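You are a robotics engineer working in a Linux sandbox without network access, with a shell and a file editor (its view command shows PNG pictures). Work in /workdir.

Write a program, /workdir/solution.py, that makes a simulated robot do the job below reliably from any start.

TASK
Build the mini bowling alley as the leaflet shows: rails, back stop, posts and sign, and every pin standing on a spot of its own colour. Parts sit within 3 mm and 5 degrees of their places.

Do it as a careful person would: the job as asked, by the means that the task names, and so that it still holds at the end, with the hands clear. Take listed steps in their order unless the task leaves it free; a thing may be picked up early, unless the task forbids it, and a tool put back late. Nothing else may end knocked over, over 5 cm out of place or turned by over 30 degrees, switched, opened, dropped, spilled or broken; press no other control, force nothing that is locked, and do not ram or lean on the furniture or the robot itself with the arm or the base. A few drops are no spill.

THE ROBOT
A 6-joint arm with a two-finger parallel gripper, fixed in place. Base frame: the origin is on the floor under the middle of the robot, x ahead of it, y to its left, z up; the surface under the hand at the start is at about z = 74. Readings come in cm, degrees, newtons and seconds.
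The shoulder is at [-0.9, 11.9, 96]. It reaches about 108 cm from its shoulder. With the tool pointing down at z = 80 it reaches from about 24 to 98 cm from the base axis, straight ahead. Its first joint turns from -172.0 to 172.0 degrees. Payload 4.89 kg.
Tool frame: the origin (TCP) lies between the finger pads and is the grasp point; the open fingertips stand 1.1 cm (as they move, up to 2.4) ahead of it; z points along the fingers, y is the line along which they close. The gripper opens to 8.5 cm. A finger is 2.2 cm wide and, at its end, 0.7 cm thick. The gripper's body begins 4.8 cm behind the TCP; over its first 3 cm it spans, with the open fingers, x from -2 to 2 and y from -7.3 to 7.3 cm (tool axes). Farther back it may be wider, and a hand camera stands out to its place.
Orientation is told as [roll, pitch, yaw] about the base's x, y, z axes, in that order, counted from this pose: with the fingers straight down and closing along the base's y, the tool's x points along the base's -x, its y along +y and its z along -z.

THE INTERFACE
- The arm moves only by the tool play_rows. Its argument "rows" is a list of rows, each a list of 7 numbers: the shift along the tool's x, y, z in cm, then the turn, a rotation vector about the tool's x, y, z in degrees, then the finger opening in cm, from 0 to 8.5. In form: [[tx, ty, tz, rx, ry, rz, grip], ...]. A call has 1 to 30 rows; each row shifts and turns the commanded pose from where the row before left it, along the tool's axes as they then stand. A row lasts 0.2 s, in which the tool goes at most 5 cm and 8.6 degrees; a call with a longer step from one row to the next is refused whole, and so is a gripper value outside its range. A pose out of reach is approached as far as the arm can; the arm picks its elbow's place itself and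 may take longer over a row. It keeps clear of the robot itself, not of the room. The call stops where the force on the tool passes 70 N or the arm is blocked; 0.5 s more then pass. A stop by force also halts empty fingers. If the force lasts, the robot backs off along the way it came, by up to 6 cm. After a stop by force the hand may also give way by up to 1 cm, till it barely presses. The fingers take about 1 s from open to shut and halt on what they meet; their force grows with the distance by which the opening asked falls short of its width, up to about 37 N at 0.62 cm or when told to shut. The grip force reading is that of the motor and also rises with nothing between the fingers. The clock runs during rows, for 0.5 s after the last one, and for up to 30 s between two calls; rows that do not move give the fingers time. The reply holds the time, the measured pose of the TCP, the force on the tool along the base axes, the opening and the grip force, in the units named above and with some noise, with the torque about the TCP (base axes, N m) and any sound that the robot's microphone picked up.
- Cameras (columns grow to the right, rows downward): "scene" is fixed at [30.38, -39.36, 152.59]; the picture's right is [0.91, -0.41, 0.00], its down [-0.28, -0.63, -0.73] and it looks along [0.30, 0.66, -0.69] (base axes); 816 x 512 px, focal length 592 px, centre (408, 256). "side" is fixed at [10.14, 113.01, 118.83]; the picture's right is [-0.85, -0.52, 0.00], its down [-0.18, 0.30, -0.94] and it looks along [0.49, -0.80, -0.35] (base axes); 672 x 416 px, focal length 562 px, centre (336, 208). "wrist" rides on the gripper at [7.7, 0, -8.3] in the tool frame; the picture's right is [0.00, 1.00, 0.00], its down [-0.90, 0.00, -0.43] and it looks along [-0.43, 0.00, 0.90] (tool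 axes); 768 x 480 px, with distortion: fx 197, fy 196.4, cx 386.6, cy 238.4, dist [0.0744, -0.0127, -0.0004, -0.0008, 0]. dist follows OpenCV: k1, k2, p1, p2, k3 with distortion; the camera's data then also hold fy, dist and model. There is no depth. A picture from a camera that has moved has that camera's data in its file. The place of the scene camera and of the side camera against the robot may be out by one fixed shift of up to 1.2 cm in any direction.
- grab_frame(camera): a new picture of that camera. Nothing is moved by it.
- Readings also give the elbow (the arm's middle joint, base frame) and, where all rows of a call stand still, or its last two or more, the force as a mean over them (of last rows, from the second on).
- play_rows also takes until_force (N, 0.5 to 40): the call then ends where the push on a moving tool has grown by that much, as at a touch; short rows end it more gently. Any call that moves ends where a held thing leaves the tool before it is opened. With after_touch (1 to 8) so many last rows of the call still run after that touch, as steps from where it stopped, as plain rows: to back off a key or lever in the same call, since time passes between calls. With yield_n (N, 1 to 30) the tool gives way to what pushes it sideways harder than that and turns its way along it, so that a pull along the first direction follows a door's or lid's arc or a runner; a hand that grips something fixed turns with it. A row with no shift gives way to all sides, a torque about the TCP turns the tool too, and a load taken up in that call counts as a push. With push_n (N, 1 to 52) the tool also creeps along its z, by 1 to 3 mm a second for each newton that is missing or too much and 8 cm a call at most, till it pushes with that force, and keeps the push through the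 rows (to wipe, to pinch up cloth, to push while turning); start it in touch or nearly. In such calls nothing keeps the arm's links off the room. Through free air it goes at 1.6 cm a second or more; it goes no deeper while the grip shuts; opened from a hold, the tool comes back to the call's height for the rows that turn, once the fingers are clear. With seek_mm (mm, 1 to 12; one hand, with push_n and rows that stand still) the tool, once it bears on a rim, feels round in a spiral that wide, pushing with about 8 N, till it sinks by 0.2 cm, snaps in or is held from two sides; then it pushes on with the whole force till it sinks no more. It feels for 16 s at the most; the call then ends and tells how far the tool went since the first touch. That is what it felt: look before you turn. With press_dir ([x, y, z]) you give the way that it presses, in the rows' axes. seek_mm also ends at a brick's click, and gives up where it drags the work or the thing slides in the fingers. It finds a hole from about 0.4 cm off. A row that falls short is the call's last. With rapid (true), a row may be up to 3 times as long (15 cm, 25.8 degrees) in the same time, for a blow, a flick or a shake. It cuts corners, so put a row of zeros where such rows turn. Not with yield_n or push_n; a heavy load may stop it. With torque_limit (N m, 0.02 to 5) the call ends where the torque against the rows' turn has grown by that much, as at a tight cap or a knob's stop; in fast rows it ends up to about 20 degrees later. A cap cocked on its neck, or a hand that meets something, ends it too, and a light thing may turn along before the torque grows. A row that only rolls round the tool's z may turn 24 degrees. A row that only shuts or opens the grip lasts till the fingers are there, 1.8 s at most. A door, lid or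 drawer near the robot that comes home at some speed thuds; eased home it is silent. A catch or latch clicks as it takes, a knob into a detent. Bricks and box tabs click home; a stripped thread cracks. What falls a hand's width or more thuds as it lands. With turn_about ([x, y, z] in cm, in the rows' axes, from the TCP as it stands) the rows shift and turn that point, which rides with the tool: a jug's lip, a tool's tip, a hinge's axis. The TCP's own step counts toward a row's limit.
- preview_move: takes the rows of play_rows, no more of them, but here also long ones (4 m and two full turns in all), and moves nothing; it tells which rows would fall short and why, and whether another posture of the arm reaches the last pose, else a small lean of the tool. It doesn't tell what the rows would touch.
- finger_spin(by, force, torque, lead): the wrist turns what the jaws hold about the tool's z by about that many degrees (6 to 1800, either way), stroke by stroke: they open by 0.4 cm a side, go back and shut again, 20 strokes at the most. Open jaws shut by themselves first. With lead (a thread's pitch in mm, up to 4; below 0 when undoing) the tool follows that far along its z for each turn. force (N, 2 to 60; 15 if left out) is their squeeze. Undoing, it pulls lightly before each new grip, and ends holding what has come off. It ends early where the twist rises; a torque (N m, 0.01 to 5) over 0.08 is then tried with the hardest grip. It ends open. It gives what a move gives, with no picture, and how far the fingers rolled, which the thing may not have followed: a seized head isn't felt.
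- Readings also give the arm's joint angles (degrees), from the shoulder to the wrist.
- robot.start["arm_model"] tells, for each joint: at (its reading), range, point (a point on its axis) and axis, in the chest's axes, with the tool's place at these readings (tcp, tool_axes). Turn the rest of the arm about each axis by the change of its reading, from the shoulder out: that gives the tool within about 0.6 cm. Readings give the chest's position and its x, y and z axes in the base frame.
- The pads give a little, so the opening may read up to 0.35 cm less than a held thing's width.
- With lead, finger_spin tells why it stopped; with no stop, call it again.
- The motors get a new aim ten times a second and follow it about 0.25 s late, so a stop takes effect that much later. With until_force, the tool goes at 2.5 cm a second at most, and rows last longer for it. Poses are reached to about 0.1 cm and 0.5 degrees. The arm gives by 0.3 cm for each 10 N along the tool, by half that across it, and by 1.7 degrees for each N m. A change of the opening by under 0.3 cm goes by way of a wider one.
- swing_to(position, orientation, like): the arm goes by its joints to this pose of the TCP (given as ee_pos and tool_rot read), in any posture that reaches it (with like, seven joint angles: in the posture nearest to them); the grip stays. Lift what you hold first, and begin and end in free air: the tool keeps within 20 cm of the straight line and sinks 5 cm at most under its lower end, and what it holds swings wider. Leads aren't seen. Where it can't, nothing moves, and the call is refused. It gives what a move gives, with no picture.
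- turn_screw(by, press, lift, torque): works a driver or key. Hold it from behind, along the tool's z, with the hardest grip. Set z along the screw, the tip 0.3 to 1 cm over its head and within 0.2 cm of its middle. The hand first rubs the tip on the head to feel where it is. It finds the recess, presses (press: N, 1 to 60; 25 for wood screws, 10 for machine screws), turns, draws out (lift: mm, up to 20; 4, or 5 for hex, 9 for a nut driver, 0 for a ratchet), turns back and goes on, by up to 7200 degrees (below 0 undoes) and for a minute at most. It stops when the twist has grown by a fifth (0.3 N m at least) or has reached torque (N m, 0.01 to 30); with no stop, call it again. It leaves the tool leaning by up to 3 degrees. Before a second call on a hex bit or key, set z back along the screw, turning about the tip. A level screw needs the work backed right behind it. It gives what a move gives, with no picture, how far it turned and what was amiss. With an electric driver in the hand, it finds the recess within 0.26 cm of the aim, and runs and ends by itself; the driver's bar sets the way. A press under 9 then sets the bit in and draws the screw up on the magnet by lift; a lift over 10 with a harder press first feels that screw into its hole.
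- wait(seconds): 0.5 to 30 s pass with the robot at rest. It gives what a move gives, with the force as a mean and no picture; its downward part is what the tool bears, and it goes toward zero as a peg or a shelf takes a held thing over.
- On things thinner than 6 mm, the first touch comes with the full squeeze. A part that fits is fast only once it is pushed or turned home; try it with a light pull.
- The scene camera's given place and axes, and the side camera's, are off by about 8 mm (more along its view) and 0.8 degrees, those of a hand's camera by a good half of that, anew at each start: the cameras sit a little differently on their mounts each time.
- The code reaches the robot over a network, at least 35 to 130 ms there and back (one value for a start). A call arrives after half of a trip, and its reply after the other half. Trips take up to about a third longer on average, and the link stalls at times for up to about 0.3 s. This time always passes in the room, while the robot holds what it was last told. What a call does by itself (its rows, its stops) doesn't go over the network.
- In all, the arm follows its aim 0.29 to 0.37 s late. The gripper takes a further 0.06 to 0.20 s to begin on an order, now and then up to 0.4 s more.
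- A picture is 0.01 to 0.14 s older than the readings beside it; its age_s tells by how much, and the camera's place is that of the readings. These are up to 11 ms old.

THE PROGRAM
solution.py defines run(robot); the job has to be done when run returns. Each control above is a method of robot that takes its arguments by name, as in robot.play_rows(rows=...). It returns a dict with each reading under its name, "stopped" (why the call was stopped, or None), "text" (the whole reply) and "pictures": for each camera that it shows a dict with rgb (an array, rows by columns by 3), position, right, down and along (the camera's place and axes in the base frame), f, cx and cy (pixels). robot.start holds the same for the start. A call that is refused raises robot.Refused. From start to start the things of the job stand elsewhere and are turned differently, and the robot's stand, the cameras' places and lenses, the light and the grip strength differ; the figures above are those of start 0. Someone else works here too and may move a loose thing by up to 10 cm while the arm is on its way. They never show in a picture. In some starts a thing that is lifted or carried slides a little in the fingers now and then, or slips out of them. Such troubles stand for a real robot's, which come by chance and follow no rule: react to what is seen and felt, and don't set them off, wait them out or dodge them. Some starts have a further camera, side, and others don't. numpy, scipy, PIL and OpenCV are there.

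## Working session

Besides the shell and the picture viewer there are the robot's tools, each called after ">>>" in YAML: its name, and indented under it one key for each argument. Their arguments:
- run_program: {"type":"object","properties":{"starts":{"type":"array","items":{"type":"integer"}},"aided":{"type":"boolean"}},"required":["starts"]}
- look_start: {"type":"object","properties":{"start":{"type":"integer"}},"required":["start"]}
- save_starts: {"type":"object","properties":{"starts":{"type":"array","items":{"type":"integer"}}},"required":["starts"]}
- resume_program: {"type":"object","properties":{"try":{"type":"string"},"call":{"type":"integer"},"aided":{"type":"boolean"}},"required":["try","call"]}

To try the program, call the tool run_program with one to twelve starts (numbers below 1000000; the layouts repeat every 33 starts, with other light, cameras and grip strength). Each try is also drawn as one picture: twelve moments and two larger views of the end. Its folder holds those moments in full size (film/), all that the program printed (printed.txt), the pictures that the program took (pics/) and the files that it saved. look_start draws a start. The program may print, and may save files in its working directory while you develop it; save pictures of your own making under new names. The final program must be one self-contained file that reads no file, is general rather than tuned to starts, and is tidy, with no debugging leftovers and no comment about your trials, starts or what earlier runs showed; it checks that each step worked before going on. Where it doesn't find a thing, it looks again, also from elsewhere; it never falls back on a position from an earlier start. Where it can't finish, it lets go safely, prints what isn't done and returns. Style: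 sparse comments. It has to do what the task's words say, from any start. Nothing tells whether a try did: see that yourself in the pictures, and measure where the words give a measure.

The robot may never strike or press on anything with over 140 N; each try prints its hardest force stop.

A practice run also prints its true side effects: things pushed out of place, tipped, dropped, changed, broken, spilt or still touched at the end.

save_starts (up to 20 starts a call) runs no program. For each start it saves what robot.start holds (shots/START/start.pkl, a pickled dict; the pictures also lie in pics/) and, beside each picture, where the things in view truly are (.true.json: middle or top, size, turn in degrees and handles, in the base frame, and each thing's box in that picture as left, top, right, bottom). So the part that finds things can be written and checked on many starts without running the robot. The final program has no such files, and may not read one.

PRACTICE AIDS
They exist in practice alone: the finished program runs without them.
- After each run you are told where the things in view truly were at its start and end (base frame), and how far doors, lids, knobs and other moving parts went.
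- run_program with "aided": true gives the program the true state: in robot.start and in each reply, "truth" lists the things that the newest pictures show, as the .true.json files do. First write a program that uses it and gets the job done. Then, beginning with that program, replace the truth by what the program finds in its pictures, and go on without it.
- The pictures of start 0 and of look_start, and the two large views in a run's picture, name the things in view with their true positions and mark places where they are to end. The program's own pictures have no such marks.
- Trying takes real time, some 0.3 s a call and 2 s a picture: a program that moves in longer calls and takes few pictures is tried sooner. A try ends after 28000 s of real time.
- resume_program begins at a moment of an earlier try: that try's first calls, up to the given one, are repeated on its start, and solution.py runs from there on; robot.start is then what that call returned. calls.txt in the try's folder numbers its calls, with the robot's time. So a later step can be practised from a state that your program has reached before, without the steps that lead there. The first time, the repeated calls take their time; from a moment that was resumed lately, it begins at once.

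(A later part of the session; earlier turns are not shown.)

```bash
cd /workdir && ls && grep -n "toward\|coarse_rays\|import copy" -r p/ core.py | head -20
```

```text
a0.txt
a1.txt
ba1.py
ba2.py
build.py
cal5.npy
caps.npy
col.py
col2.py
common.py
core.py
dev
e1.py
e10.py
e11.py
e12.py
e2.py
e20.py
e21.py
e22.py
e23.py
e24.py
e25.py
e26.py
e27.py
e3.py
e4.py
e5.py
e6.py
e7.py
e8.py
e9.py
ed.py
ev.py
ev2.py
final_v14.py
g1.py
g2.py
g3.py
geo.py
hist.py
lg.sh
mc.py
mc2.py
mkres.py
mock.py
mon.sh
mount4.npy
mv.py
off.py
or1.py
p
p_bak_ctx10
p_bak_ctx12
p_bak_ctx13
p_bak_ctx14
p_bak_ctx15
p_bak_ctx8
p_bak_ctx9
pics
reg.py
res046.txt
res047.txt
res048.txt
res049.txt
res04x.txt
runs
shots
solution.py
src
start0
t1.py
t10.py
t11.py
t12.py
t13.py
t14.py
t15.py
t16.py
t17.py
t18.py
t19.py
t2.py
t20.py
t21.py
t22.py
t23.py
t24.py
t25.py
t26.py
t27.py
t28.py
t29.py
t3.py
t30.py
t31.py
t32.py
t33.py
t34.py
t35.py
t36.py
t37.py
t38.py
t39.py
t4.py
t40.py
t41.py
t42.py
t43.py
t44.py
t45.py
t5.py
t50.py
t51.py
t52.py
t53.py
t54.py
t55.py
t56.py
t57.py
t58.py
t59.py
t6.py
t60.py
t61.py
t62.py
t63.py
t64.py
t65.py
t66.py
t67.py
t68.py
t69.py
t7.py
t70.py
t71.py
t72.py
t73.py
t74.py
t75.py
t76.py
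t77.py
t78.py
t79.py
t8.py
t80.py
t81.py
t82.py
t83.py
t84.py
t85.py
t86.py
t87.py
t88.py
t89.py
t9.py
t90.py
t91.py
t92.py
t93.py
t94.py
t95.py
t96.py
t97.py
t98.py
t99.py
tab.py
tab2.py
tl.py
tri.py
unused.py
v
p/70_job.py:376:        """One move toward filling these places: checks a panel that was just set, sets it true, or fetches one."""
p/70_job.py:584:        """Rolls one of these lying rods, under the shut fingertips, toward where it can be gripped."""
p/10_base.py:3:Lengths are in cm and angles in degrees. The lane's frame lies in the middle of the board's face, with y toward the
p/10_base.py:6:import copy
p/10_base.py:171:    def coarse_rays(self):
p/10_base.py:174:    def toward(self, direction):
p/10_base.py:177:        part.clear = self.clear * (cv2.resize(self.coarse_rays() @ direction, self.clear.shape[::-1]) > 0)
p/10_base.py:208:        rays = self.pose.p + self.coarse_rays()
p/20_arm.py:128:        """Draws the pose taken for commanded toward the measured one, which scatters about it."""
core.py:3:Lengths are in cm and angles in degrees. The lane's frame lies in the middle of the board's face, with y toward the
core.py:6:import copy
core.py:171:    def coarse_rays(self):
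core.py:174:    def toward(self, direction):
core.py:177:        part.clear = self.clear * (cv2.resize(self.coarse_rays() @ direction, self.clear.shape[::-1]) > 0)
core.py:208:        rays = self.pose.p + self.coarse_rays()
core.py:467:        """Draws the pose taken for commanded toward the measured one, which scatters about it."""
core.py:1899:        """One move toward filling these places: checks a panel that was just set, sets it true, or fetches one."""
core.py:2107:        """Rolls one of these lying rods, under the shut fingertips, toward where it can be gripped."""
```

```bash
cd /workdir && cat p/50_find.py
```

```text
# ---------------------------------------------------------------- finding things

STAND_HEIGHT = 5.5
TABLE_PATCH, LANE_PATCH = (84, 132), (64, 96)
DECK = Solid(Pose(), (-GROOVE_X, SLOT_Y, 0), (GROOVE_X, 5, 9))
FACE_PROOF = 0.62


class Thing:
    def __init__(self, kind, pose):
        self.kind, self.pose, self.place = kind, pose, None
        self.moves, self.rechecked = 0, False

    @property
    def balls(self):
        balls = self.kind.balls()
        return np.c_[self.pose.at(balls[:, :3]), balls[:, 3]]

    @property
    def middle(self):
        return self.balls[:, :3].mean(0)

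    @property
    def upright(self):
        return self.pose.z[2] > 0.9

    @property
    def floor(self):
        return self.pose.p[2] if self.upright else self.pose.at([2 * Z, self.kind.holds[0] * Z])[:, 2].min() - self.kind.radius

    def touches(self, other):
        if norm(self.pose.p - other.pose.p) > 30:
            return False
        balls = self.balls
        return min((solid.distance(balls[:, :3]) - balls[:, 3]).min() for solid in other.kind.solids(other.pose)) < 0.3

    def overlaps(self, other):
        return min(solid.distance(self.balls[:, :3]).min() for solid in other.kind.solids(other.pose)) < 0.2


def on_deck(lane, thing):
    return DECK.distance(lane.local(thing.middle)) < 0


def fit_at_rest(views, thing, leeway=0.05):
    """A rod refitted as it stands or lies on its floor, and what share of its outline the views confirm."""
    views = nearest_views(views, thing.middle)
    if not views:
        return thing.pose, 0.0
    if thing.upright:
        pose, support = thing.kind.fit_top(views, thing.pose)
        if not support:
            pose, support = thing.kind.fit(views, thing.pose, (2, 2, leeway, 5 * leeway, 5 * leeway))
            return max((pose, support), thing.kind.fit_top(views, pose), key=lambda fit: fit[1])
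        return pose, support
    return thing.kind.fit(views, Pose(thing.pose.p, axes(thing.pose.z, Z)), (leeway, 2, 2, 20, 10 * leeway))


def has_gone(views, thing, least=0.45):
    views = nearest_views(views, thing.middle)
    if thing.upright and thing.kind.fit_top(views, thing.pose)[1]:
        return False
    covers = [thing.kind.cover(view, thing.pose) for view in views]
    covers = [cover for cover in covers if cover is not None]
    return bool(covers) and np.percentile(covers, 70) < least


def off_the_spots(view, lane, colour):
    weight = view.clear * open_to(view.chroma, colour)
    for spot in lane.at(SPOTS[np.array(SPOT_COLOURS) == colour]):
        rim = spot + (SPOT_RADIUS + 0.1) * heading(np.arange(0, 360, 20))
        if view.pose.local(rim)[:, 2].min() > 2:
            cv2.fillConvexPoly(weight, np.round(view.pixel(rim)).astype(np.int32), 0)
    return weight


def search_rods(views, lane, frame, size, kind, count, others):
    """Up to `count` rods of a kind, standing or lying in a patch of the table, apart from these other things."""
    floors = [TABLE, MAT, lane.p[2]]
    volume = Volume(views, lambda view: paint(view.chroma, kind.colour), frame, size,
                    lambda view: off_the_spots(view, lane, kind.colour))
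    guesses = kind.search(volume, 90, floors, 0.4) + kind.search(volume, 0, floors, 0.45)
    guesses += [(1.0, Pose(spot)) for spot in lane.at(SPOTS[np.array(SPOT_COLOURS) == kind.colour])
                if kind.fit_top(nearest_views(views, spot), Pose(spot))[1]]
    rivals, known = [], [thing for thing in others if thing.kind is kind]
    for _, guess in sorted(guesses, key=lambda guess: -guess[0]):
        rough, proven = Thing(kind, guess), [thing for support, thing in rivals if support > 0.6]
        if len(proven) >= 4 * count + 4 or any(map(rough.overlaps, proven + known)):
            continue
        poses = [guess] if rough.upright else [guess, guess @ Pose(kind.length * Z, turn(180 * X))]
        for pose, floor in itertools.product(poses, floors):
            thing = Thing(kind, pose.moved((floor - rough.floor) * Z))
            if len(nearest_views(views, thing.middle)) > 1 and abs(floor - rough.floor) < 1.5:
                thing.pose, support = fit_at_rest(views, thing)
                rivals.append((support, thing))
    found = []
    for support, thing in sorted(rivals, key=lambda rival: -rival[0]):
        if len(found) < count and support > 0.36 and not has_gone(views, thing) \
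                and not any(thing.overlaps(other) for other in found + others):
            loose, better = fit_at_rest(views, thing, leeway=0.5)
            found.append(Thing(kind, loose if better > support + 0.08 else thing.pose))
    return found


def update_pins(views, lane, frame, size, things):
    """The things, with their pins refitted, dropped where they have gone, and added to from a patch of the table."""
    sure, doubtful = [], []
    for thing in things:
        # Among the spots, only a steep view gets past the sign, the back stop and the other pins.
        steepest = 48 if on_deck(lane, thing) else 90
        telling = [view for view in views if angle_between(view.pose.p - thing.middle, Z) < steepest]
        if thing.kind in PINS.values() and len(nearest_views(telling, thing.middle)) > 1:
            pose, support = fit_at_rest(telling, thing)
            if support < 0.4:
                doubtful += [] if has_gone(telling, thing) else [thing]
                continue
            if norm(thing.middle - frame.p) < size[0] / 3 or norm(pose.p - thing.pose.p) > 0.5:
                thing.pose = pose
        sure.append(thing)
    for colour, kind in PINS.items():
        lacking = SPOT_COLOURS.count(colour) - sum(thing.kind is kind for thing in sure)
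        if lacking:
            found = search_rods(views, lane, frame, size, kind, lacking, sure)
            found += [thing for thing in doubtful if thing.kind is kind and not any(map(thing.overlaps, found))]
            sure += found[:lacking]
    return sure


def find_posts(views, wood, lane, count, others, fixtures):
    """Up to `count` posts, standing or else lying or leaning, apart from these other things and the fixtures."""
    solids = [Solid(lane, *box) for box in LANE_BOXES] + [solid for thing in others for solid in thing.kind.solids(thing.pose)]
    posts = [thing for thing in others if thing.kind is POST]

    def in_the_open(pose):
        axis = pose.at(POST.balls()[:, :3])
        gaps = [solid.distance(axis) for solid in solids] + [solid.distance(axis) - 2 for solid in fixtures]
        return np.median(np.min(gaps, 0)) > 0.1

    def proven(fits, proof):
        fits = sorted(fits, key=lambda fit: -fit[1])
        return [Thing(POST, pose) for pose, support in fits if support > proof and in_the_open(pose)]

    guesses = POST.search(wood, 90, [MAT, lane.p[2]], 0.55, 50) if count else []
    found = distinct(proven([fit_at_rest(views, Thing(POST, pose)) for _, pose in guesses], 0.3), count, posts)
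    if len(found) < count:
        thin, floors = Volume(views, View.thin_wood, lane, TABLE_PATCH), [TABLE, MAT, MAT + 0.8, lane.p[2], lane.p[2] + 0.8]
        guesses = [pose for slope in (0, 10, 20, 31, 43, 56, 70) for _, pose in POST.search(thin, slope, floors, 0.25, 60)]
        fits = [POST.fit_fallen(views, pose) for pose in guesses if in_the_open(pose)]
        found += distinct(proven(fits, 0.6), count - len(found), found + posts)
    return found


def find_racks(wood, known):
    """The low wooden racks on the mat, as solids, apart from these known ones."""
    cells = grid(*map(np.arange, wood.shape), [0])[:, :, 0] * wood.CELL
    found = wood.level(MAT + 1.6) > 0.38
    points = wood.frame.at(cells[found] + (MAT + 0.9) * Z)
    found[found] = np.min([solid.distance(points) for solid in known], 0) > 0.7
    boxes = [(cells[box][0, 0], cells[box][-1, -1]) for box in find_objects(label(found)[0])]
    return [Solid(wood.frame, low + MAT * Z, high + (MAT + 2.4) * Z, 0.2) for low, high in boxes if 0.5 < norm(high - low) < 14]


def distinct(guesses, count, others):
    """The first `count` of these things that are not just another reading of an earlier one or of these other things."""
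    found = []
    for thing in guesses:
        gaps = [solid.distance(thing.balls[:, :3]) for other in found + others for solid in other.kind.solids(other.pose)]
        if len(found) < count and (not gaps or np.mean(np.min(gaps, 0) < 1.5) < 0.4):
            found.append(thing)
    return found


def find_standing(speckle, kind, count, others):
    return distinct([Thing(kind, pose) for _, pose in itertools.islice(kind.search(speckle, 0.45), 8)], count, others)


def find_fallen(views, speckle, lane, kind, count, others):
    """Up to `count` panels of a kind in any pose, told by their outline. The likelier headings are tried first."""
    fits = []
    for yaw in 90 * (kind is RAIL) + np.array([0, 25, -25, 50, -50, 77, -77]):
        angles = yaw + np.add.outer([0, 180] if kind is RAIL else [0], np.arange(-13, 13.1, 24 / kind.half)).ravel()
        lines = Volume(views, lambda view: view.lines(lane.R @ heading(yaw)), lane, LANE_PATCH)
        searches = [kind.search(speckle, 0.2, roll, angles, top=3.7) for roll in range(-60, 61, 15)]
        searches += [kind.search_flat(lines, roll, angles, floors) for roll in (-90, -76, 76, 90)
                     for floors in ([TABLE + 0.2, MAT + 0.2], [76.0, 76.4, 76.8], np.arange(77.2, 82.1, 0.4))]
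        fits += [kind.fit_face(views, pose) for search in searches for _, pose in itertools.islice(search, 4)]
        good = [Thing(kind, pose) for pose, support in sorted(fits, key=lambda fit: -fit[1]) if support > FACE_PROOF]
        found = distinct(good, count, others)
        found += find_standing(speckle, kind, count - len(found), others + found)
        if len(found) == count:
            break
    return found


def find_sign(views, frame, size):
    volume = Volume(views, lambda view: paint(view.chroma, 'teal'), frame, size)
    face = grid(np.linspace(-5.5, 5.5, 6), [0], [0.5, 1.2, 4.0, 4.7]).reshape(-1, 3)
    weights, around = np.r_[np.full(24, 1 / 24), np.full(24, -0.3 / 24)], SIGN.MIDDLE + (face - SIGN.MIDDLE) * [1.3, 1, 2.4]
    fits = []
    for roll in (90, 60, 35):
        model = Pose(0.8 * Z, turn(roll * X))
        guesses = volume.search(model.at(np.r_[face, around]), weights, np.arange(0, 360, 4), np.arange(TABLE, 81, 0.8), 0.3)
        fits += [SIGN.fit_face(views, pose @ model) for _, pose in itertools.islice(guesses, 1)]
    pose, support = max(fits, key=lambda fit: fit[1], default=(None, 0))
    if support > FACE_PROOF and askew(pose):
        return [Thing(SIGN, pose)]
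    for _, pose in volume.search(np.r_[face, face[::2] + 2 * Y, face[1::2] - 2 * Y], weights, np.arange(0, 180, 4),
                                 [TABLE, MAT, frame.p[2]], 0.1):
        return [Thing(SIGN, pose)]
    return []


def surface_points(views):
    """Points in space from the features that neighbouring views share."""
    sift, features, points = cv2.SIFT_create(500), [], []
    for view in views:
        grey = cv2.cvtColor(view.rgb, cv2.COLOR_RGB2GRAY).astype(np.uint8)
        keys, looks = sift.detectAndCompute(grey, (view.clear * 255).astype(np.uint8))
        if len(keys) > 5:
            features.append((view.pose.p, view.ray([key.pt for key in keys]), looks))
    for (a, rays_a, looks_a), (b, rays_b, looks_b) in itertools.combinations(features, 2):
        for best, second in cv2.BFMatcher().knnMatch(looks_a, looks_b, k=2) if norm(a - b) < 24 else []:
            rays = np.array([rays_a[best.queryIdx], rays_b[best.trainIdx]])
            if best.distance < 0.8 * second.distance and angle_between(*rays) > 8:
                point, miss = meet(np.array([a, b]), rays)
                if miss[0] < 0.08 and (point - a) @ rays[0] > 5:
                    points.append(point)
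    return np.reshape(points, (-1, 3))


def find_leaflet(views):
    """The leaflet's frame (x along its foot, y into it, z up its face) and its half width, or None."""
    points = surface_points(views)
    points = points[(points[:, 2] > TABLE + 8) & (points[:, 2] < TABLE + 30)]
    if len(points) < 30:
        return None
    trios = points[np.random.default_rng(0).integers(len(points), size=(400, 3))]
    normals = unit(np.cross(trios[:, 1] - trios[:, 0], trios[:, 2] - trios[:, 0]))
    near = np.abs(((points - trios[:, :1]) * normals[:, None]).sum(-1)) < 0.4
    face = points[near[np.argmax(near.sum(1) * (np.abs(normals[:, 2]) < 0.8) * (norm(normals) > 0.5))]]
    if len(face) < 30:
        return None
    normal = np.linalg.svd(face - face.mean(0), full_matrices=False)[2][2]
    normal *= np.sign(normal @ (face.mean(0) - views[0].pose.p))
    along = unit(np.cross(normal, Z))
    frame = Pose(face.mean(0), axes(np.cross(along, normal), along))
    low, high = np.percentile(frame.local(face)[:, 0], [1, 99])
    return frame @ Pose([(low + high) / 2, 0, (TABLE - frame.p[2]) / frame.z[2]]), (high - low) / 2 + 1.3


def find_stand_end(views, level, start):
    """Where the wooden stand ends beyond one end of the leaflet; a wide guess where it does not show."""
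    along = start + np.sign(start) * np.arange(0, 12, 0.1)
    points = level.at(grid(along, [5, 7, 9], [STAND_HEIGHT])[:, :, 0])
    for view in nearest_views(views, points[50, 1]):
        if level.local(view.pose.p)[0] / start > 1 and view.sees(points).all():
            wood = np.median(np.maximum(strength(view.sample(view.chroma, points), 'wood'), 0), 1)
            inner, outer = wood[5:20].mean(), np.median(wood[-25:])
            if inner > outer + 0.12:
                return along[np.argmax(np.cumsum(wood - (inner + outer) / 2))]
    return along[85]
```

```bash
cd /workdir && cat p/70_job.py
```

```text
# ---------------------------------------------------------------- the job

class Place:
    def __init__(self, name, kind, at, yaw=0):
        self.name, self.kind, self.pose = name, kind, Pose(at, turn(yaw * Z))


Pick = namedtuple('Pick', 'room tool back opening grip hold')
SIDES = ((-1, 'left'), (1, 'right'))
RAIL_PLACES = [Place(f'{name} rail', RAIL, (side * GROOVE_X, GROOVE_MIDDLE, -GROOVE_DEPTH), 90) for side, name in SIDES]
BACK_PLACE = Place('back stop', BACK_STOP, (0, SLOT_Y, 0))
POST_PLACES = [Place(f'{name} post', POST, (side * HOLE_X, HOLE_Y, 0)) for side, name in SIDES]
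SIGN_PLACE = Place('sign', SIGN, (0, HOLE_Y, POST.length - SLEEVE_DEPTH))
PIN_PLACES = [Place(f'{colour} pin on spot {i + 1}', PINS[colour], SPOTS[i]) for i, colour in enumerate(SPOT_COLOURS)]
STAGES = [RAIL_PLACES, [BACK_PLACE], POST_PLACES, [SIGN_PLACE], PIN_PLACES[:7], PIN_PLACES[7:]]
PLACES = sum(STAGES, [])
ON_LANE = [(0, 11, 0), (-4.5, 16, 0), (4.5, 16, 0), (-4.5, 7, 0), (4.5, 7, 0)]
ON_MAT = [(x, y, MAT - TABLE - LANE_RISE) for y in (27, 33) for x in (-7, 0, 7, 14)]
# Where a panel that fell flat is laid so that a finger gets under its top edge: on the rear block, or on the rails' slopes.
PROPS = {RAIL: [Pose((-8.4 * side, -3.3, 1.75), axes(side * X, Y - 0.087 * Z)) for side in (-1, 1)],
         BACK_STOP: [Pose((0.9, 3.25, 2.5), axes(0.31 * Z - Y, side * X)) for side in (-1, 1)]}
# How far behind a lying rod's axis the fingertips come down to roll it, and how far the hand leans; the best first.
STROKES = [(2.8, 0), (2.8, 25), (2.8, 45), (1.7, 0), (1.7, 25), (1.7, 50), (0.7, 0), (0.7, 15), (0, 0), (0, 15), (-0.7, 15)]
HOLE_SEARCH = [[(0, 0), (0, 0), (0, 0)], [(0, 0), (0.15, 0), (-0.15, 0)],
               [(0, 0), (0.15, 0.1), (-0.15, -0.1), (0.3, 0), (-0.3, 0), (-0.15, 0.1), (0.15, -0.1)],
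               [(x, y) for x in (0, 0.2, -0.2, 0.4, -0.4, 0.6, -0.6) for y in (0, 0.17, -0.17)]]


class Job(Room):
    def build(self):
        self.find_lane()
        for _ in range(4):
            before = self.empty(PLACES)
            for stage in STAGES:
                self.work_on(stage)
            stuck = self.empty(PLACES) == before
            self.inspect()
            if stuck or not self.empty(PLACES):
                break

    def empty(self, places):
        return [place for place in places if not any(thing.place is place for thing in self.things)]

    def loose(self, kind):
        return [thing for thing in self.things if thing.kind is kind and not thing.place]

    def work_on(self, stage):
        kind = stage[0].kind
        supports = {BACK_STOP: RAIL_PLACES, SIGN: POST_PLACES}.get(kind, [])
        step = self.set_post if kind is POST else self.set_pin if isinstance(kind, Rod) else self.set_panel
        setbacks, upset = 0, False
        if kind is RAIL and not self.empty([BACK_PLACE]):
            return  # the back stop locks the rails in
        if stage is STAGES[4] and self.empty(stage):
            self.look_at_lane()
        for _ in range(12 + 5 * len(stage)):
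            if not self.empty(stage) or self.empty(supports) or setbacks > 6 + len(stage):
                break
            try:
                if upset:
                    self.look_again(kind, setbacks)
                if upset and kind in (RAIL, BACK_STOP):
                    self.check_rails()
                if self.empty(supports):
                    self.work_on(supports)
                elif self.empty(stage):
                    step(self.empty(stage))
                upset = False
            except SETBACKS as trouble:
                print(f'{kind.name if len(stage) < 3 else "pin"}: {trouble}')
                setbacks, upset = setbacks + 1, True
                self.let_go()

    # ---- looking

    def find_lane(self):
        """Finds the lane, fits the camera's place on the hand to it, and surveys the table."""
        middle = np.r_[self.kin.base[:2] + [25, 0], TABLE + LANE_RISE]
        views = [View(picture) for picture in self.arm.robot.start['pictures'].values()]
        score, lane = max((search_lane(view, middle, 90, 0.6) for view in views), key=lambda found: found[0])
        for direction in (0, 35, 70, -35, -70):
            if score > 0.42:
                break
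            point = np.r_[self.kin.base[:2], middle[2]] + 58 * heading(direction)
            for view in self.pictures([(point + 38 * Z, point)]):
                score, lane = search_lane(view, point, 60, 0.5)
        if score <= 0.42:
            raise Trouble('the lane is not in sight')
        views, lanes = [], []
        for facing, back, height, lean in ((0, 0, 24, 0), (-85, 7, 21, 22), (-85, -5, 21, -18), (0, 7, 21, 22),
                                           (85, -5, 21, -18), (85, 7, 21, 22)):
            hub = lane.at(SPOTS.mean(0))
            ahead = heading(bearing(self.outward(hub)) + facing)
            R = turn(lean * np.cross(ahead, Z)) @ axes(-Z, -ahead)
            tool = Pose(hub + height * Z - back * ahead - R @ self.arm.mount.p, R)
            if self.kin.spare(tool.p, R) > 0:
                self.travel(tool)
                view = self.arm.picture()
                score, found = search_lane(view, hub, 16, 0.25)
                if score > 0.42:
                    lane = found
                    views.append(view)
                    lanes.append(lane)
        self.calibrate(views, lanes)
        self.go(self.arm.aim.moved((TABLE + 22 - self.arm.aim.p[2]) * Z))
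        survey = self.sweep(0)
        self.calibrate(views + survey, [self.lane] * len(views + survey))
        leaflet = find_leaflet(survey)
        if leaflet:
            self.fence_off(survey, *leaflet)
        self.take_stock(survey)
        if len(self.things) < len(PLACES):
            self.search_table(1)

    def calibrate(self, views, lanes):
        fitted = views and calibrate(views, lanes, self.arm.mount)
        if not fitted:
            raise Trouble('the spots could not be measured')
        self.arm.mount, self.lane = fitted

    def sweep(self, variant):
        """Pictures of all the table round the lane; each variant takes them from other places."""
        columns = np.array([-8, 4, 16]) + (0, -6, 5)[variant % 3]
        rows = np.arange(-48, 53, 14) + 7 * (variant % 2)
        rows = rows if self.lane.local(self.arm.aim.p)[1] < 0 else rows[::-1]
        points = self.lane.at([(x, y, 0) for i, y in enumerate(rows) for x in columns[::1 if i % 2 else -1]])
        facings = bearing(self.lane.y) + np.array([0, 180])
        return self.pictures([(point + 28 * Z, point) for point in points], facings=facings, leans=(0,)) \
            if variant == 0 else self.pictures([(point + 30 * Z, point) for point in points])

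    def take_stock(self, views, upset=False):
        """Finds anew all that is not yet in its place. What does not show is kept where it was last seen."""
        known = [thing for thing in self.things if not thing.place and thing.kind not in PINS.values()]
        self.things = update_pins(views, self.lane, self.lane, TABLE_PATCH,
                                  [thing for thing in self.things if thing.place or thing.kind in PINS.values()])
        self.judge_pins()
        speckle = self.empty(RAIL_PLACES + [BACK_PLACE]) and Volume(views, View.speckle, self.lane, TABLE_PATCH)
        for places in filter(None, map(self.empty, STAGES[:2])):
            kind = places[0].kind
            wanted = kind, len(places), self.things + [thing for thing in known if thing.kind is not kind]
            self.things += find_fallen(views, speckle, self.lane, *wanted) if upset else find_standing(speckle, *wanted)
        del speckle
        if self.empty([SIGN_PLACE]):
            self.things += find_sign(views, self.lane, TABLE_PATCH)
        wood = Volume(views, lambda view: paint(view.chroma, 'wood'), self.lane, TABLE_PATCH)
        self.things += find_posts(views, wood, self.lane, len(self.empty(POST_PLACES)), self.things, self.fixtures)
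        for places in filter(None, map(self.empty, STAGES[:4])):
            kind = places[0].kind
            kept = [thing for thing in known if thing.kind is kind and not (kind is POST and has_gone(views, thing))]
            self.things += distinct(kept, len(places) - len(self.loose(kind)), self.things)
        if not self.empty(RAIL_PLACES):
            solids = [solid for thing in self.things for solid in thing.kind.solids(thing.pose)]
            self.racks = find_racks(wood, self.furniture + solids)

    def look_again(self, kind, setbacks):
        if kind in PINS.values():
            self.look_at_pins(np.r_[self.arm.aim.p[:2], TABLE + 4])
            if self.racks and sum(thing.kind in PINS.values() for thing in self.things) == len(SPOTS):
                return
        self.search_table(setbacks)

    def search_table(self, first):
        for variant in (first, first + 1):
            views = self.sweep(variant)
            self.follow_lane(views)
            self.take_stock(views, upset=True)
            if len(self.things) >= len(PLACES):
                break

    def look_at_lane(self):
        hub = self.lane.at(SPOTS.mean(0))
        for eye in ((0, 6, 24), (0, 14, 26), (-6, 8, 30)):
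            if self.follow_lane(self.pictures([(hub + self.lane.R @ eye, hub)])):
                return

    def look_at_pins(self, point):
        views = self.look_round(point)
        if views:
            self.follow_lane(views)
            self.things = update_pins(views, self.lane, Pose(point), (50, 50), self.things)
            self.judge_pins()

    def judge_pins(self):
        for pin in self.things:
            if pin.kind in PINS.values():
                foot = self.lane.local(pin.pose.p)
                leeway = 0.23 if pin.place else 0.18
                homes = [place for place in PIN_PLACES if place.kind is pin.kind and norm((foot - place.pose.p)[:2]) < leeway]
                pin.place = homes[0] if homes and angle_between(pin.pose.z, Z) < 4 else None

    def look_at_panel(self, panel):
        """Measures a panel from places straight over its top edge. Returns whether it showed there."""
        kind, views, taken = panel.kind, [], 0
        if askew(panel.pose):
            views = self.look_round(panel.middle, 4, 21)
            self.follow_lane(views)
            panel.pose, support = kind.fit_face(views, panel.pose) if views else (panel.pose, 0)
            if askew(panel.pose) or support < FACE_PROOF:
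                return support > FACE_PROOF
            panel.pose, views = kind.levelled(panel.pose), []
        for i, height in enumerate(np.repeat(np.arange(11 + kind.half / 2.4, 32, 3), 2)):
            below = panel.pose.at(kind.top(kind.holds[0] / 3) + (4.5 if i % 2 else -4.5) * X)
            facings = bearing(panel.pose.y) + np.add.outer([0, 180], [0, 15, -15]).ravel()
            ends = panel.pose.at(kind.top(kind.ends + [-1, 1]))
            for view in self.pictures([(below + height * Z, ends)], facings=facings, leans=(0, 15), pulls=(0,)):
                self.follow_lane([view])
                taken, pose = taken + 1, kind.line_up(view, panel.pose, (1.0, 0.5))
                if pose:
                    panel.pose = pose
                    views += [view] if abs(pose.local(view.pose.p)[1]) < 0.9 else []
            pose = len(views) > 1 and kind.locate(views, panel.pose)
            if pose:
                panel.pose = pose
                return True
            if taken - len(views) > 2:
                break
        return False

    def look_at_post(self, post):
        fallen = post.pose.z[2] < 0.99
        views = self.look_round(post.middle, 3 + 2 * fallen)
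        if not fallen:
            post.pose = Pose(post.middle) @ Pose(-POST.balls()[:, :3].mean(0))
        post.pose, support = POST.fit_fallen(views, post.pose) if fallen else fit_at_rest(views, post)
        post.rechecked = True
        if support < (0.45 if fallen else 0.2) or has_gone(views, post):
            self.things.remove(post)
            raise Trouble('it does not show where it was')
        if not post.upright:
            ends = []
            for post.pose in (post.pose, post.pose @ Pose(POST.length * Z, turn(180 * X))):
                rooms = [pick.room for pick in self.rod_picks(post) if pick.grip.z[2] < -0.4]
                ends.append((max(rooms, default=-np.inf), post.pose))
            post.pose = max(ends, key=lambda end: end[0])[1]

    def look_at_load(self):
        """Measures how the held thing sits in the fingers, and returns its pose."""
        view = self.arm.picture()
        self.follow_lane([view])
        pose = self.held.kind.locate_held(view, self.load, self.grip.at(PAD), self.first_sight)
        if pose:
            self.grip = pose.inverse() @ self.arm.pose
        return self.load

    @property
    def load(self):
        return self.arm.pose @ self.grip.inverse()

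    def check_rails(self):
        """Takes a rail as not done if a mishap has knocked it. One that a loose part rests on cannot be judged."""
        for rail in [thing for thing in self.things if thing.place in RAIL_PLACES]:
            if self.vacant(rail, [rail.place.pose]) and not (self.look_at_panel(rail) and self.seated(rail, rail.place)):
                rail.place = None

    def inspect(self):
        """Takes as not done whatever two looks show to have left its place. The sign tells of the posts under it."""
        for panel in [thing for thing in self.things if thing.place and not isinstance(thing.kind, Rod)]:
            pose = panel.pose
            if all(self.look_at_panel(panel) and not self.seated(panel, panel.place, 1.25) for _ in range(2)):
                panel.place = None
            else:
                panel.pose = pose
        self.look_at_pins(self.lane.at(SPOTS.mean(0) + 3 * Y + 4 * Z))

    # ---- taking and letting go

    def take(self, thing, tool, back, gauge, lift, slack=0, grazing=False, rise=0 * Z):
        """Goes in from `back` beside this pose of the tool, grips the thing where it is `gauge` thick, and lifts it."""
        opening, self.gauge = self.arm.grip, gauge
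        self.travel(tool.moved(back))
        reached = self.arm.move(tool, step=0.5, force=6) or norm(self.arm.pose.p - tool.p) < slack
        if grazing and norm(self.arm.pose.p - tool.p) < 0.5:
            if reached:
                self.arm.move(tool @ Pose(0.3 * Z), step=0.2, force=4)
            reached = self.arm.move(self.arm.aim @ Pose(0.12 * Z))
        if reached:
            met = thing.pose.inverse() @ self.arm.pose
            self.arm.hand(0)
            if norm(rise) > 0.1:
                self.arm.move(self.arm.aim.moved(rise), step=0.8)
        if not reached or not self.gripping:
            self.misses.append(tool)
            self.arm.hand(opening)
            self.go(self.arm.aim.moved(back))
            raise Trouble('it was not between the fingers' if reached else 'the hand met something on its way in')
        meant = thing.pose.inverse() @ tool
        self.held, self.origin, thing.place = thing, self.arm.aim, None
< truncated lines 290-453 >
...  self.go(self.lane @ target @ Pose([np.clip(along, -0.1, 0.1) * (kind is RAIL), 0, height]) @ self.grip)
                return
            engaged = kind is BACK_STOP and height < 2.0
            if not engaged:
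                self.go(self.arm.aim.moved((kind.travel + 0.7 - foot[:, 2].min()) * Z))
                riding = foot[0, 2] - foot[1, 2]
                if abs(riding) > 0.4 and kind is RAIL:
                    shift += 0.15 * np.sign(riding)
                else:
                    shift = 0.12 * (attempt // 2 + 1) * (-1) ** attempt
        raise Trouble('it does not go in')

    # ---- posts and pins

    def rod_pick(self, rod, frames, hold, tilt, margin):
        """The best way to take a rod in any of these frames about its axis, with the fingers this much wider than it."""
        opening, options = rod.kind.width(hold) + margin, []
        for frame in frames:
            tool = frame @ rod.kind.grip(hold, tilt)
            lowest = tool.at(grid([-1.1, 1.1], [-opening / 2 - 0.7, opening / 2 + 0.7], [2.4]))[..., 2].min()
            up = Z if rod.upright else frame.x / frame.x[2]
            options += [(frame, tool.moved(max(rod.floor + rod.kind.radius / 5 - lowest, 0) * up))] * int(tool.z[2] < -0.6)
        if not options:
            return Pick(-np.inf, *[None] * 5)
        frames, tools = zip(*options)
        backs = [tool.z * max(TABLE + 12 - tool.p[2], 5) / tool.z[2] for tool in tools]
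        turning = np.array([self.kin.between(self.arm.aim, tool, 1)[2] for tool in tools])
        rooms = self.rate(tools, backs, opening, rod.floor - 1, rod) - 0.3 * (1.8 - margin)
        i = np.argmax(np.minimum(rooms, 1.2) - turning / 1000)
        return Pick(rooms[i], tools[i], backs[i], opening, frames[i].inverse() @ tools[i], hold)

    def rod_picks(self, rod):
        """The best way to take a rod for each place on it and each tilt of the hand from its axis."""
        level, picks = rod.pose if rod.upright else Pose(rod.pose.p, axes(rod.pose.z, Z)), []
        if rod.upright:
            holds, tilts = rod.kind.holds[:1], (0, 15, 30, 45)
            manners = [(margin, range(0, 360, 15)) for margin in (1.8, 0.6)]
        else:
            holds, tilts = rod.kind.holds, (0, 20, 32, 45, 55, 65, 90, 115, 130, 138, 160)
            manners = [(1.8, (0, 180)), (0.6, (0, 180))] + [(0.55, (roll, -roll, 180 + roll, 180 - roll)) for roll in (14, 27)]
        for hold, tilt in itertools.product(holds, dict.fromkeys(side * tilt for tilt in tilts for side in (1, -1))):
            found = []
            for margin, rolls in manners:
                found.append(self.rod_pick(rod, [level @ Pose(R=turn(roll * Z)) for roll in rolls], hold, tilt, margin))
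                if found[-1].room > (0.7 if len(found) == 1 else 0.1):
                    break
            picks.append(max(found, key=lambda pick: pick.room))
            if tilt == 0 and picks[-1].room > 0.9:
                break
        return [pick for pick in picks if pick.room > -np.inf]

    def plan_rod(self, rod, picks, poses, least):
        """The best way to bring a rod to one of these poses with that much room, as (merit, rod, pick, pose), or None."""
        poses, plans = self.free(rod, poses), []
        for pick in picks:
            by_head = pick.hold > rod.kind.length / 2
            fitting = [pose for pose in poses if (pose @ pick.grip).z[2] < -0.4 and (by_head or pose.z[2] < 0.5)]
            if pick.room >= least and fitting:
                self.held = rod
                room, pose = self.best_setting(fitting, pick.grip, 4, rod.kind.width(pick.hold) + 1.7)
                self.held = None
                if room >= max(least, 0.2):
                    merit = min(pick.room, 1.2) + min(room, 1.2) - angle_between(pick.grip.z, -Z) / 60 + by_head
                    plans.append((merit, rod, pick, pose))
        return max(plans, key=lambda plan: plan[0], default=None)

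    def free(self, rod, poses):
        others = [thing for thing in self.things if thing is not rod]
        return [pose for pose in poses if not any(Thing(rod.kind, pose).touches(other) for other in others)]

    def standing(self, at):
        return [self.lane @ Pose(at, turn(yaw * Z)) for yaw in range(0, 360, 15)]

    def lying(self, rod):
        """Free poses in which a rod could be laid down and then be stood up."""
        kind, poses = rod.kind, []
        for places in (ON_LANE[:3], ON_MAT[4:7]):
            for at, yaw in itertools.product([] if poses else places, (90, 135, 45)):
                foot = at - kind.length / 2 * heading(yaw) + kind.radius * Z
                both = self.free(rod, [self.lane @ Pose(foot, axes(heading(yaw), up * Z)) for up in (1, -1)])
                if both and any(pick.room > 0.4 and pick.hold == kind.holds[0] and pick.grip.z[2] < -0.4
                                for pick in self.rod_picks(Thing(kind, both[0]))):
                    poses += both
        return poses

    def choose_move(self, places):
        """Plans a rod's move to its place, else to where it can be taken better, else that of one in its way.

        A pin that lies among the spots comes first. Where there is no plan, a rod is rolled out for the next try.
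        """
        wanted = [rod for kind in dict.fromkeys(place.kind for place in places) for rod in self.loose(kind)]
        if not wanted:
            raise Trouble('not found')
        strays = [rod for kind in PINS.values() for rod in self.loose(kind) if not rod.upright and on_deck(self.lane, rod)]
        wanted, picks = strays if strays and wanted[0].kind is not POST else wanted, {}

        def best(rods, poses, least):
            picks.update({rod: self.rod_picks(rod) for rod in rods if rod not in picks})
            plans = [self.plan_rod(rod, picks[rod], poses(rod), least) for rod in rods]
            return max(filter(None, plans), key=lambda plan: plan[0], default=None)

        def park(rods, least, places):
            rods = [rod for rod in rods if rod.moves < 4]
            for at in places:
                plan = best(rods, lambda rod: self.standing(at), least)
                if plan:
                    return plan
            return best([rod for rod in rods if not rod.upright], self.lying, least)

        blockers = [thing for thing in self.things if isinstance(thing.kind, Rod) and thing not in wanted
                    and (thing.kind is not POST or not thing.place)
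                    and any(norm(thing.middle - rod.middle) < 11 for rod in wanted)]
        blockers.sort(key=lambda thing: min(norm(thing.middle - rod.middle) for rod in wanted))
        for least in (0.4, 0.0, -0.5):
            for kind in dict.fromkeys(rod.kind for rod in wanted):
                rods = [rod for rod in wanted if rod.kind is kind]
                for place in places:
                    plan = place.kind is kind and best(rods, lambda rod: self.standing(place.pose.p), least)
                    if plan:
                        return plan[1:], place
                plan = park(rods, least, ON_LANE)
                if plan:
                    return plan[1:], None
            for thing in blockers:
                plan = (not thing.place or least < 0.4) and park([thing], least, ON_MAT + ON_LANE)
                if plan:
                    return plan[1:], None
        self.roll_out([rod for rod in wanted if not rod.upright])
        raise Trouble('no room for the hand')

    def roll_out(self, rods):
        """Rolls one of these lying rods, under the shut fingertips, toward where it can be gripped."""
        for rod, side in itertools.product(rods, (-1, 1)):
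            way = side * unit(np.cross(rod.pose.z, Z))
            pose, rod.pose = rod.pose, rod.pose.moved(5 * way)
            helps = any(pick.room > 0 for pick in self.rod_picks(rod))
            rod.pose = pose
            manners = itertools.product(STROKES if helps else [], (0, 20, -20, 35, -35), (0.35, 0.2, 0.5), (-1, 1))
            for (behind, lean), sway, share, facing in manners:
                R = turn(sway * way) @ turn(lean * np.cross(Z, way)) @ axes(-Z, facing * way)
                tool = Pose(pose.at(share * rod.kind.length * Z) - behind * way, R) @ Pose(-fingertip(0) * Z)
                if self.rate([tool.moved(i * way) for i in range(6)], 7 * Z, 0, rod.floor - 1, rod).min() > 0.1:
                    self.arm.grip = 0
                    self.travel(tool.moved(7 * Z))
                    self.arm.move(tool.moved(-rod.kind.radius * Z), step=0.25, force=3)
                    if self.arm.pose.p[2] < tool.p[2] + rod.kind.radius + 0.6:
                        self.arm.stroke(5 * way, 2)
                    return self.go(self.arm.aim.moved(7 * Z))

    def take_rod(self, rod, pick, lift):
        """Checks from close by that the rod and its neighbours are as expected, and takes it."""
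        tool, back, self.arm.grip = pick.tool, pick.back, pick.opening
        self.travel(tool.moved(back))
        view = self.arm.picture()
        pose, support = fit_at_rest([view], rod)
        near = [thing for thing in self.things if thing.kind in PINS.values() and norm(thing.middle - rod.middle) < 16]
        doubt = support < rod.kind.proof or norm(pose.p - rod.pose.p) > 0.9
        changed = doubt or any(has_gone([view], thing, 0.25) for thing in near)
        if doubt and has_gone([view], rod) or changed and not rod.rechecked:
            rod.rechecked = True
            raise Trouble('things are not as last seen')
        if doubt:
            pose = rod.pose
        elif rod.upright and rod.kind is not POST and not rod.kind.fit_top([view], pose)[1]:
            across = unit(np.cross(pose.p - view.pose.p, Z))
            pose = rod.pose.moved(across * (across @ (pose.p - rod.pose.p)))
        tool = tool.moved(pose.at(pick.hold * Z) - rod.pose.at(pick.hold * Z))
        rod.pose = Pose(pose.p, axes(pose.z, np.cross(pose.z, tool.y)))
        rod.moves += 1
        tool = Pose(rod.pose.at(rod.pose.local(tool.p) * [1, 0, 1]), turn(swing(tool.y, -rod.pose.y)) @ tool.R)
        self.take(rod, tool, back, rod.kind.width(pick.hold), lift, slack=0 if rod.upright else rod.kind.radius / 3)

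    def put_rod(self, pose):
        """Stands or lays the held rod down, after a look at how it sits in the fingers."""
        rod, grip = self.held, self.grip
        target = self.lane.inverse() @ pose
        self.travel((pose @ grip).moved(10 * Z))
        self.look_at_load()
        if angle_between(grip.z, self.grip.z) > 5:
            # Other pins behind it can mislead, so a second view has to agree.
            turned, self.grip = self.grip, grip
            self.travel(self.arm.aim.moved(4 * Z + 3 * self.arm.aim.y))
            self.look_at_load()
            if angle_between(turned.z, self.grip.z) > 5:
                self.grip = grip
            else:
                target = self.other_setting(target)
        pose = self.lane @ target
        goal = pose @ self.grip
        self.travel(goal.moved(3 * Z))
        for attempt in range(5):
            short = self.lower(goal, 4, gentle=2.3)
            if not self.arm.stopped:
                self.lower(goal.moved(-1.5 * Z), 4)
            if short > 2:
                raise Trouble('something is in its way')
            if norm((self.load.p - pose.p)[:2]) < 0.11 or attempt == 4:
                break
            self.go(goal.moved((short + 0.8) * Z))
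        self.release(-5 * self.arm.aim.z)
        rod.pose, rod.rechecked = pose, False

    def other_setting(self, target):
        """A pose in the lane's frame, at the same place or else a free one, that suits how the rod now sits in the fingers."""
        for at in [target.p] * int(target.z[2] > 0.9) + ON_LANE + ON_MAT + [None]:
            poses = self.lying(self.held) if at is None else self.free(self.held, self.standing(at))
            poses = [pose for pose in poses if (pose @ self.grip).z[2] < -0.4]
            room, pose = self.best_setting(poses, self.grip, 4, self.gauge + 1.7) if poses else (0, None)
            if room > 0.2:
                return self.lane.inverse() @ pose
        raise Trouble('it has turned in the fingers')

    def set_pin(self, places):
        (pin, pick, pose), place = self.choose_move(places)
        self.take_rod(pin, pick, lift=5)
        self.put_rod(pose)
        view = self.arm.picture()
        pose, support = fit_at_rest([view], pin, leeway=0.01)
        if support > pin.kind.proof:
            pin.pose = pose
            self.judge_pins()
        if pin.place is not place or support <= pin.kind.proof:
            self.look_at_pins(pin.middle)

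    def set_post(self, places):
        for post, place in itertools.product(self.loose(POST), places):
            if post.upright and norm(self.lane.local(post.pose.p) - place.pose.p) < 0.5:
                post.place = place
                return
        for post in self.loose(POST):
            if not post.rechecked:
                self.look_at_post(post)
        (post, pick, pose), place = self.choose_move(places)
        self.take_rod(post, pick, lift=6)
        if not place:
            return self.put_rod(pose)
        # From the lane's side, the camera sees the post's foot against the mat.
        facing = max((self.lane @ Pose(place.pose.p, turn(yaw * Z)) for yaw in (90, -90)),
                     key=lambda pose: (pose @ self.grip).x @ self.lane.y)
        if self.best_setting([facing], self.grip, HOLE_DEPTH + 5, self.gauge + 1.7)[0] > 0.5:
            pose = facing
        target = self.lane.inverse() @ pose
        for shifts in HOLE_SEARCH:
            self.travel((self.lane @ target @ self.grip).moved((HOLE_DEPTH + 5) * Z))
            self.look_at_load()
            for shift in shifts:
                goal = self.lane @ target @ Pose((*shift, 0)) @ self.grip
                if self.arm.aim.p[2] < goal.p[2] + HOLE_DEPTH + 3:
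                    self.go(goal.moved((HOLE_DEPTH + 0.6) * Z))
                short = self.lower(goal.moved((HOLE_DEPTH - 0.8) * Z), 4, gentle=1.4) - 0.8
                if short < -0.6:
                    self.lower(goal, 10)
                    self.release(7 * Z)
                    post.pose = self.lane @ place.pose
                    if has_gone([self.arm.picture()], post):
                        raise Trouble('it does not stand in its hole')
                    post.place = place
                    return
                self.go(self.arm.aim.moved((0.6 - min(short, 0)) * Z))
                if short > 0.35:
                    self.grip = self.grip.moved(short * Z)
                    break
        raise Trouble('it does not go into its hole')


def run(robot):
    job = Job(robot)
    try:
        job.build()
    except (*SETBACKS, robot.Refused) as trouble:
        print(f'Stopped: {trouble}')
    job.let_go()
    undone = [place.name for place in job.empty(PLACES)]
    print('Not done: ' + ', '.join(undone) if undone else 'The bowling alley is built.')
```

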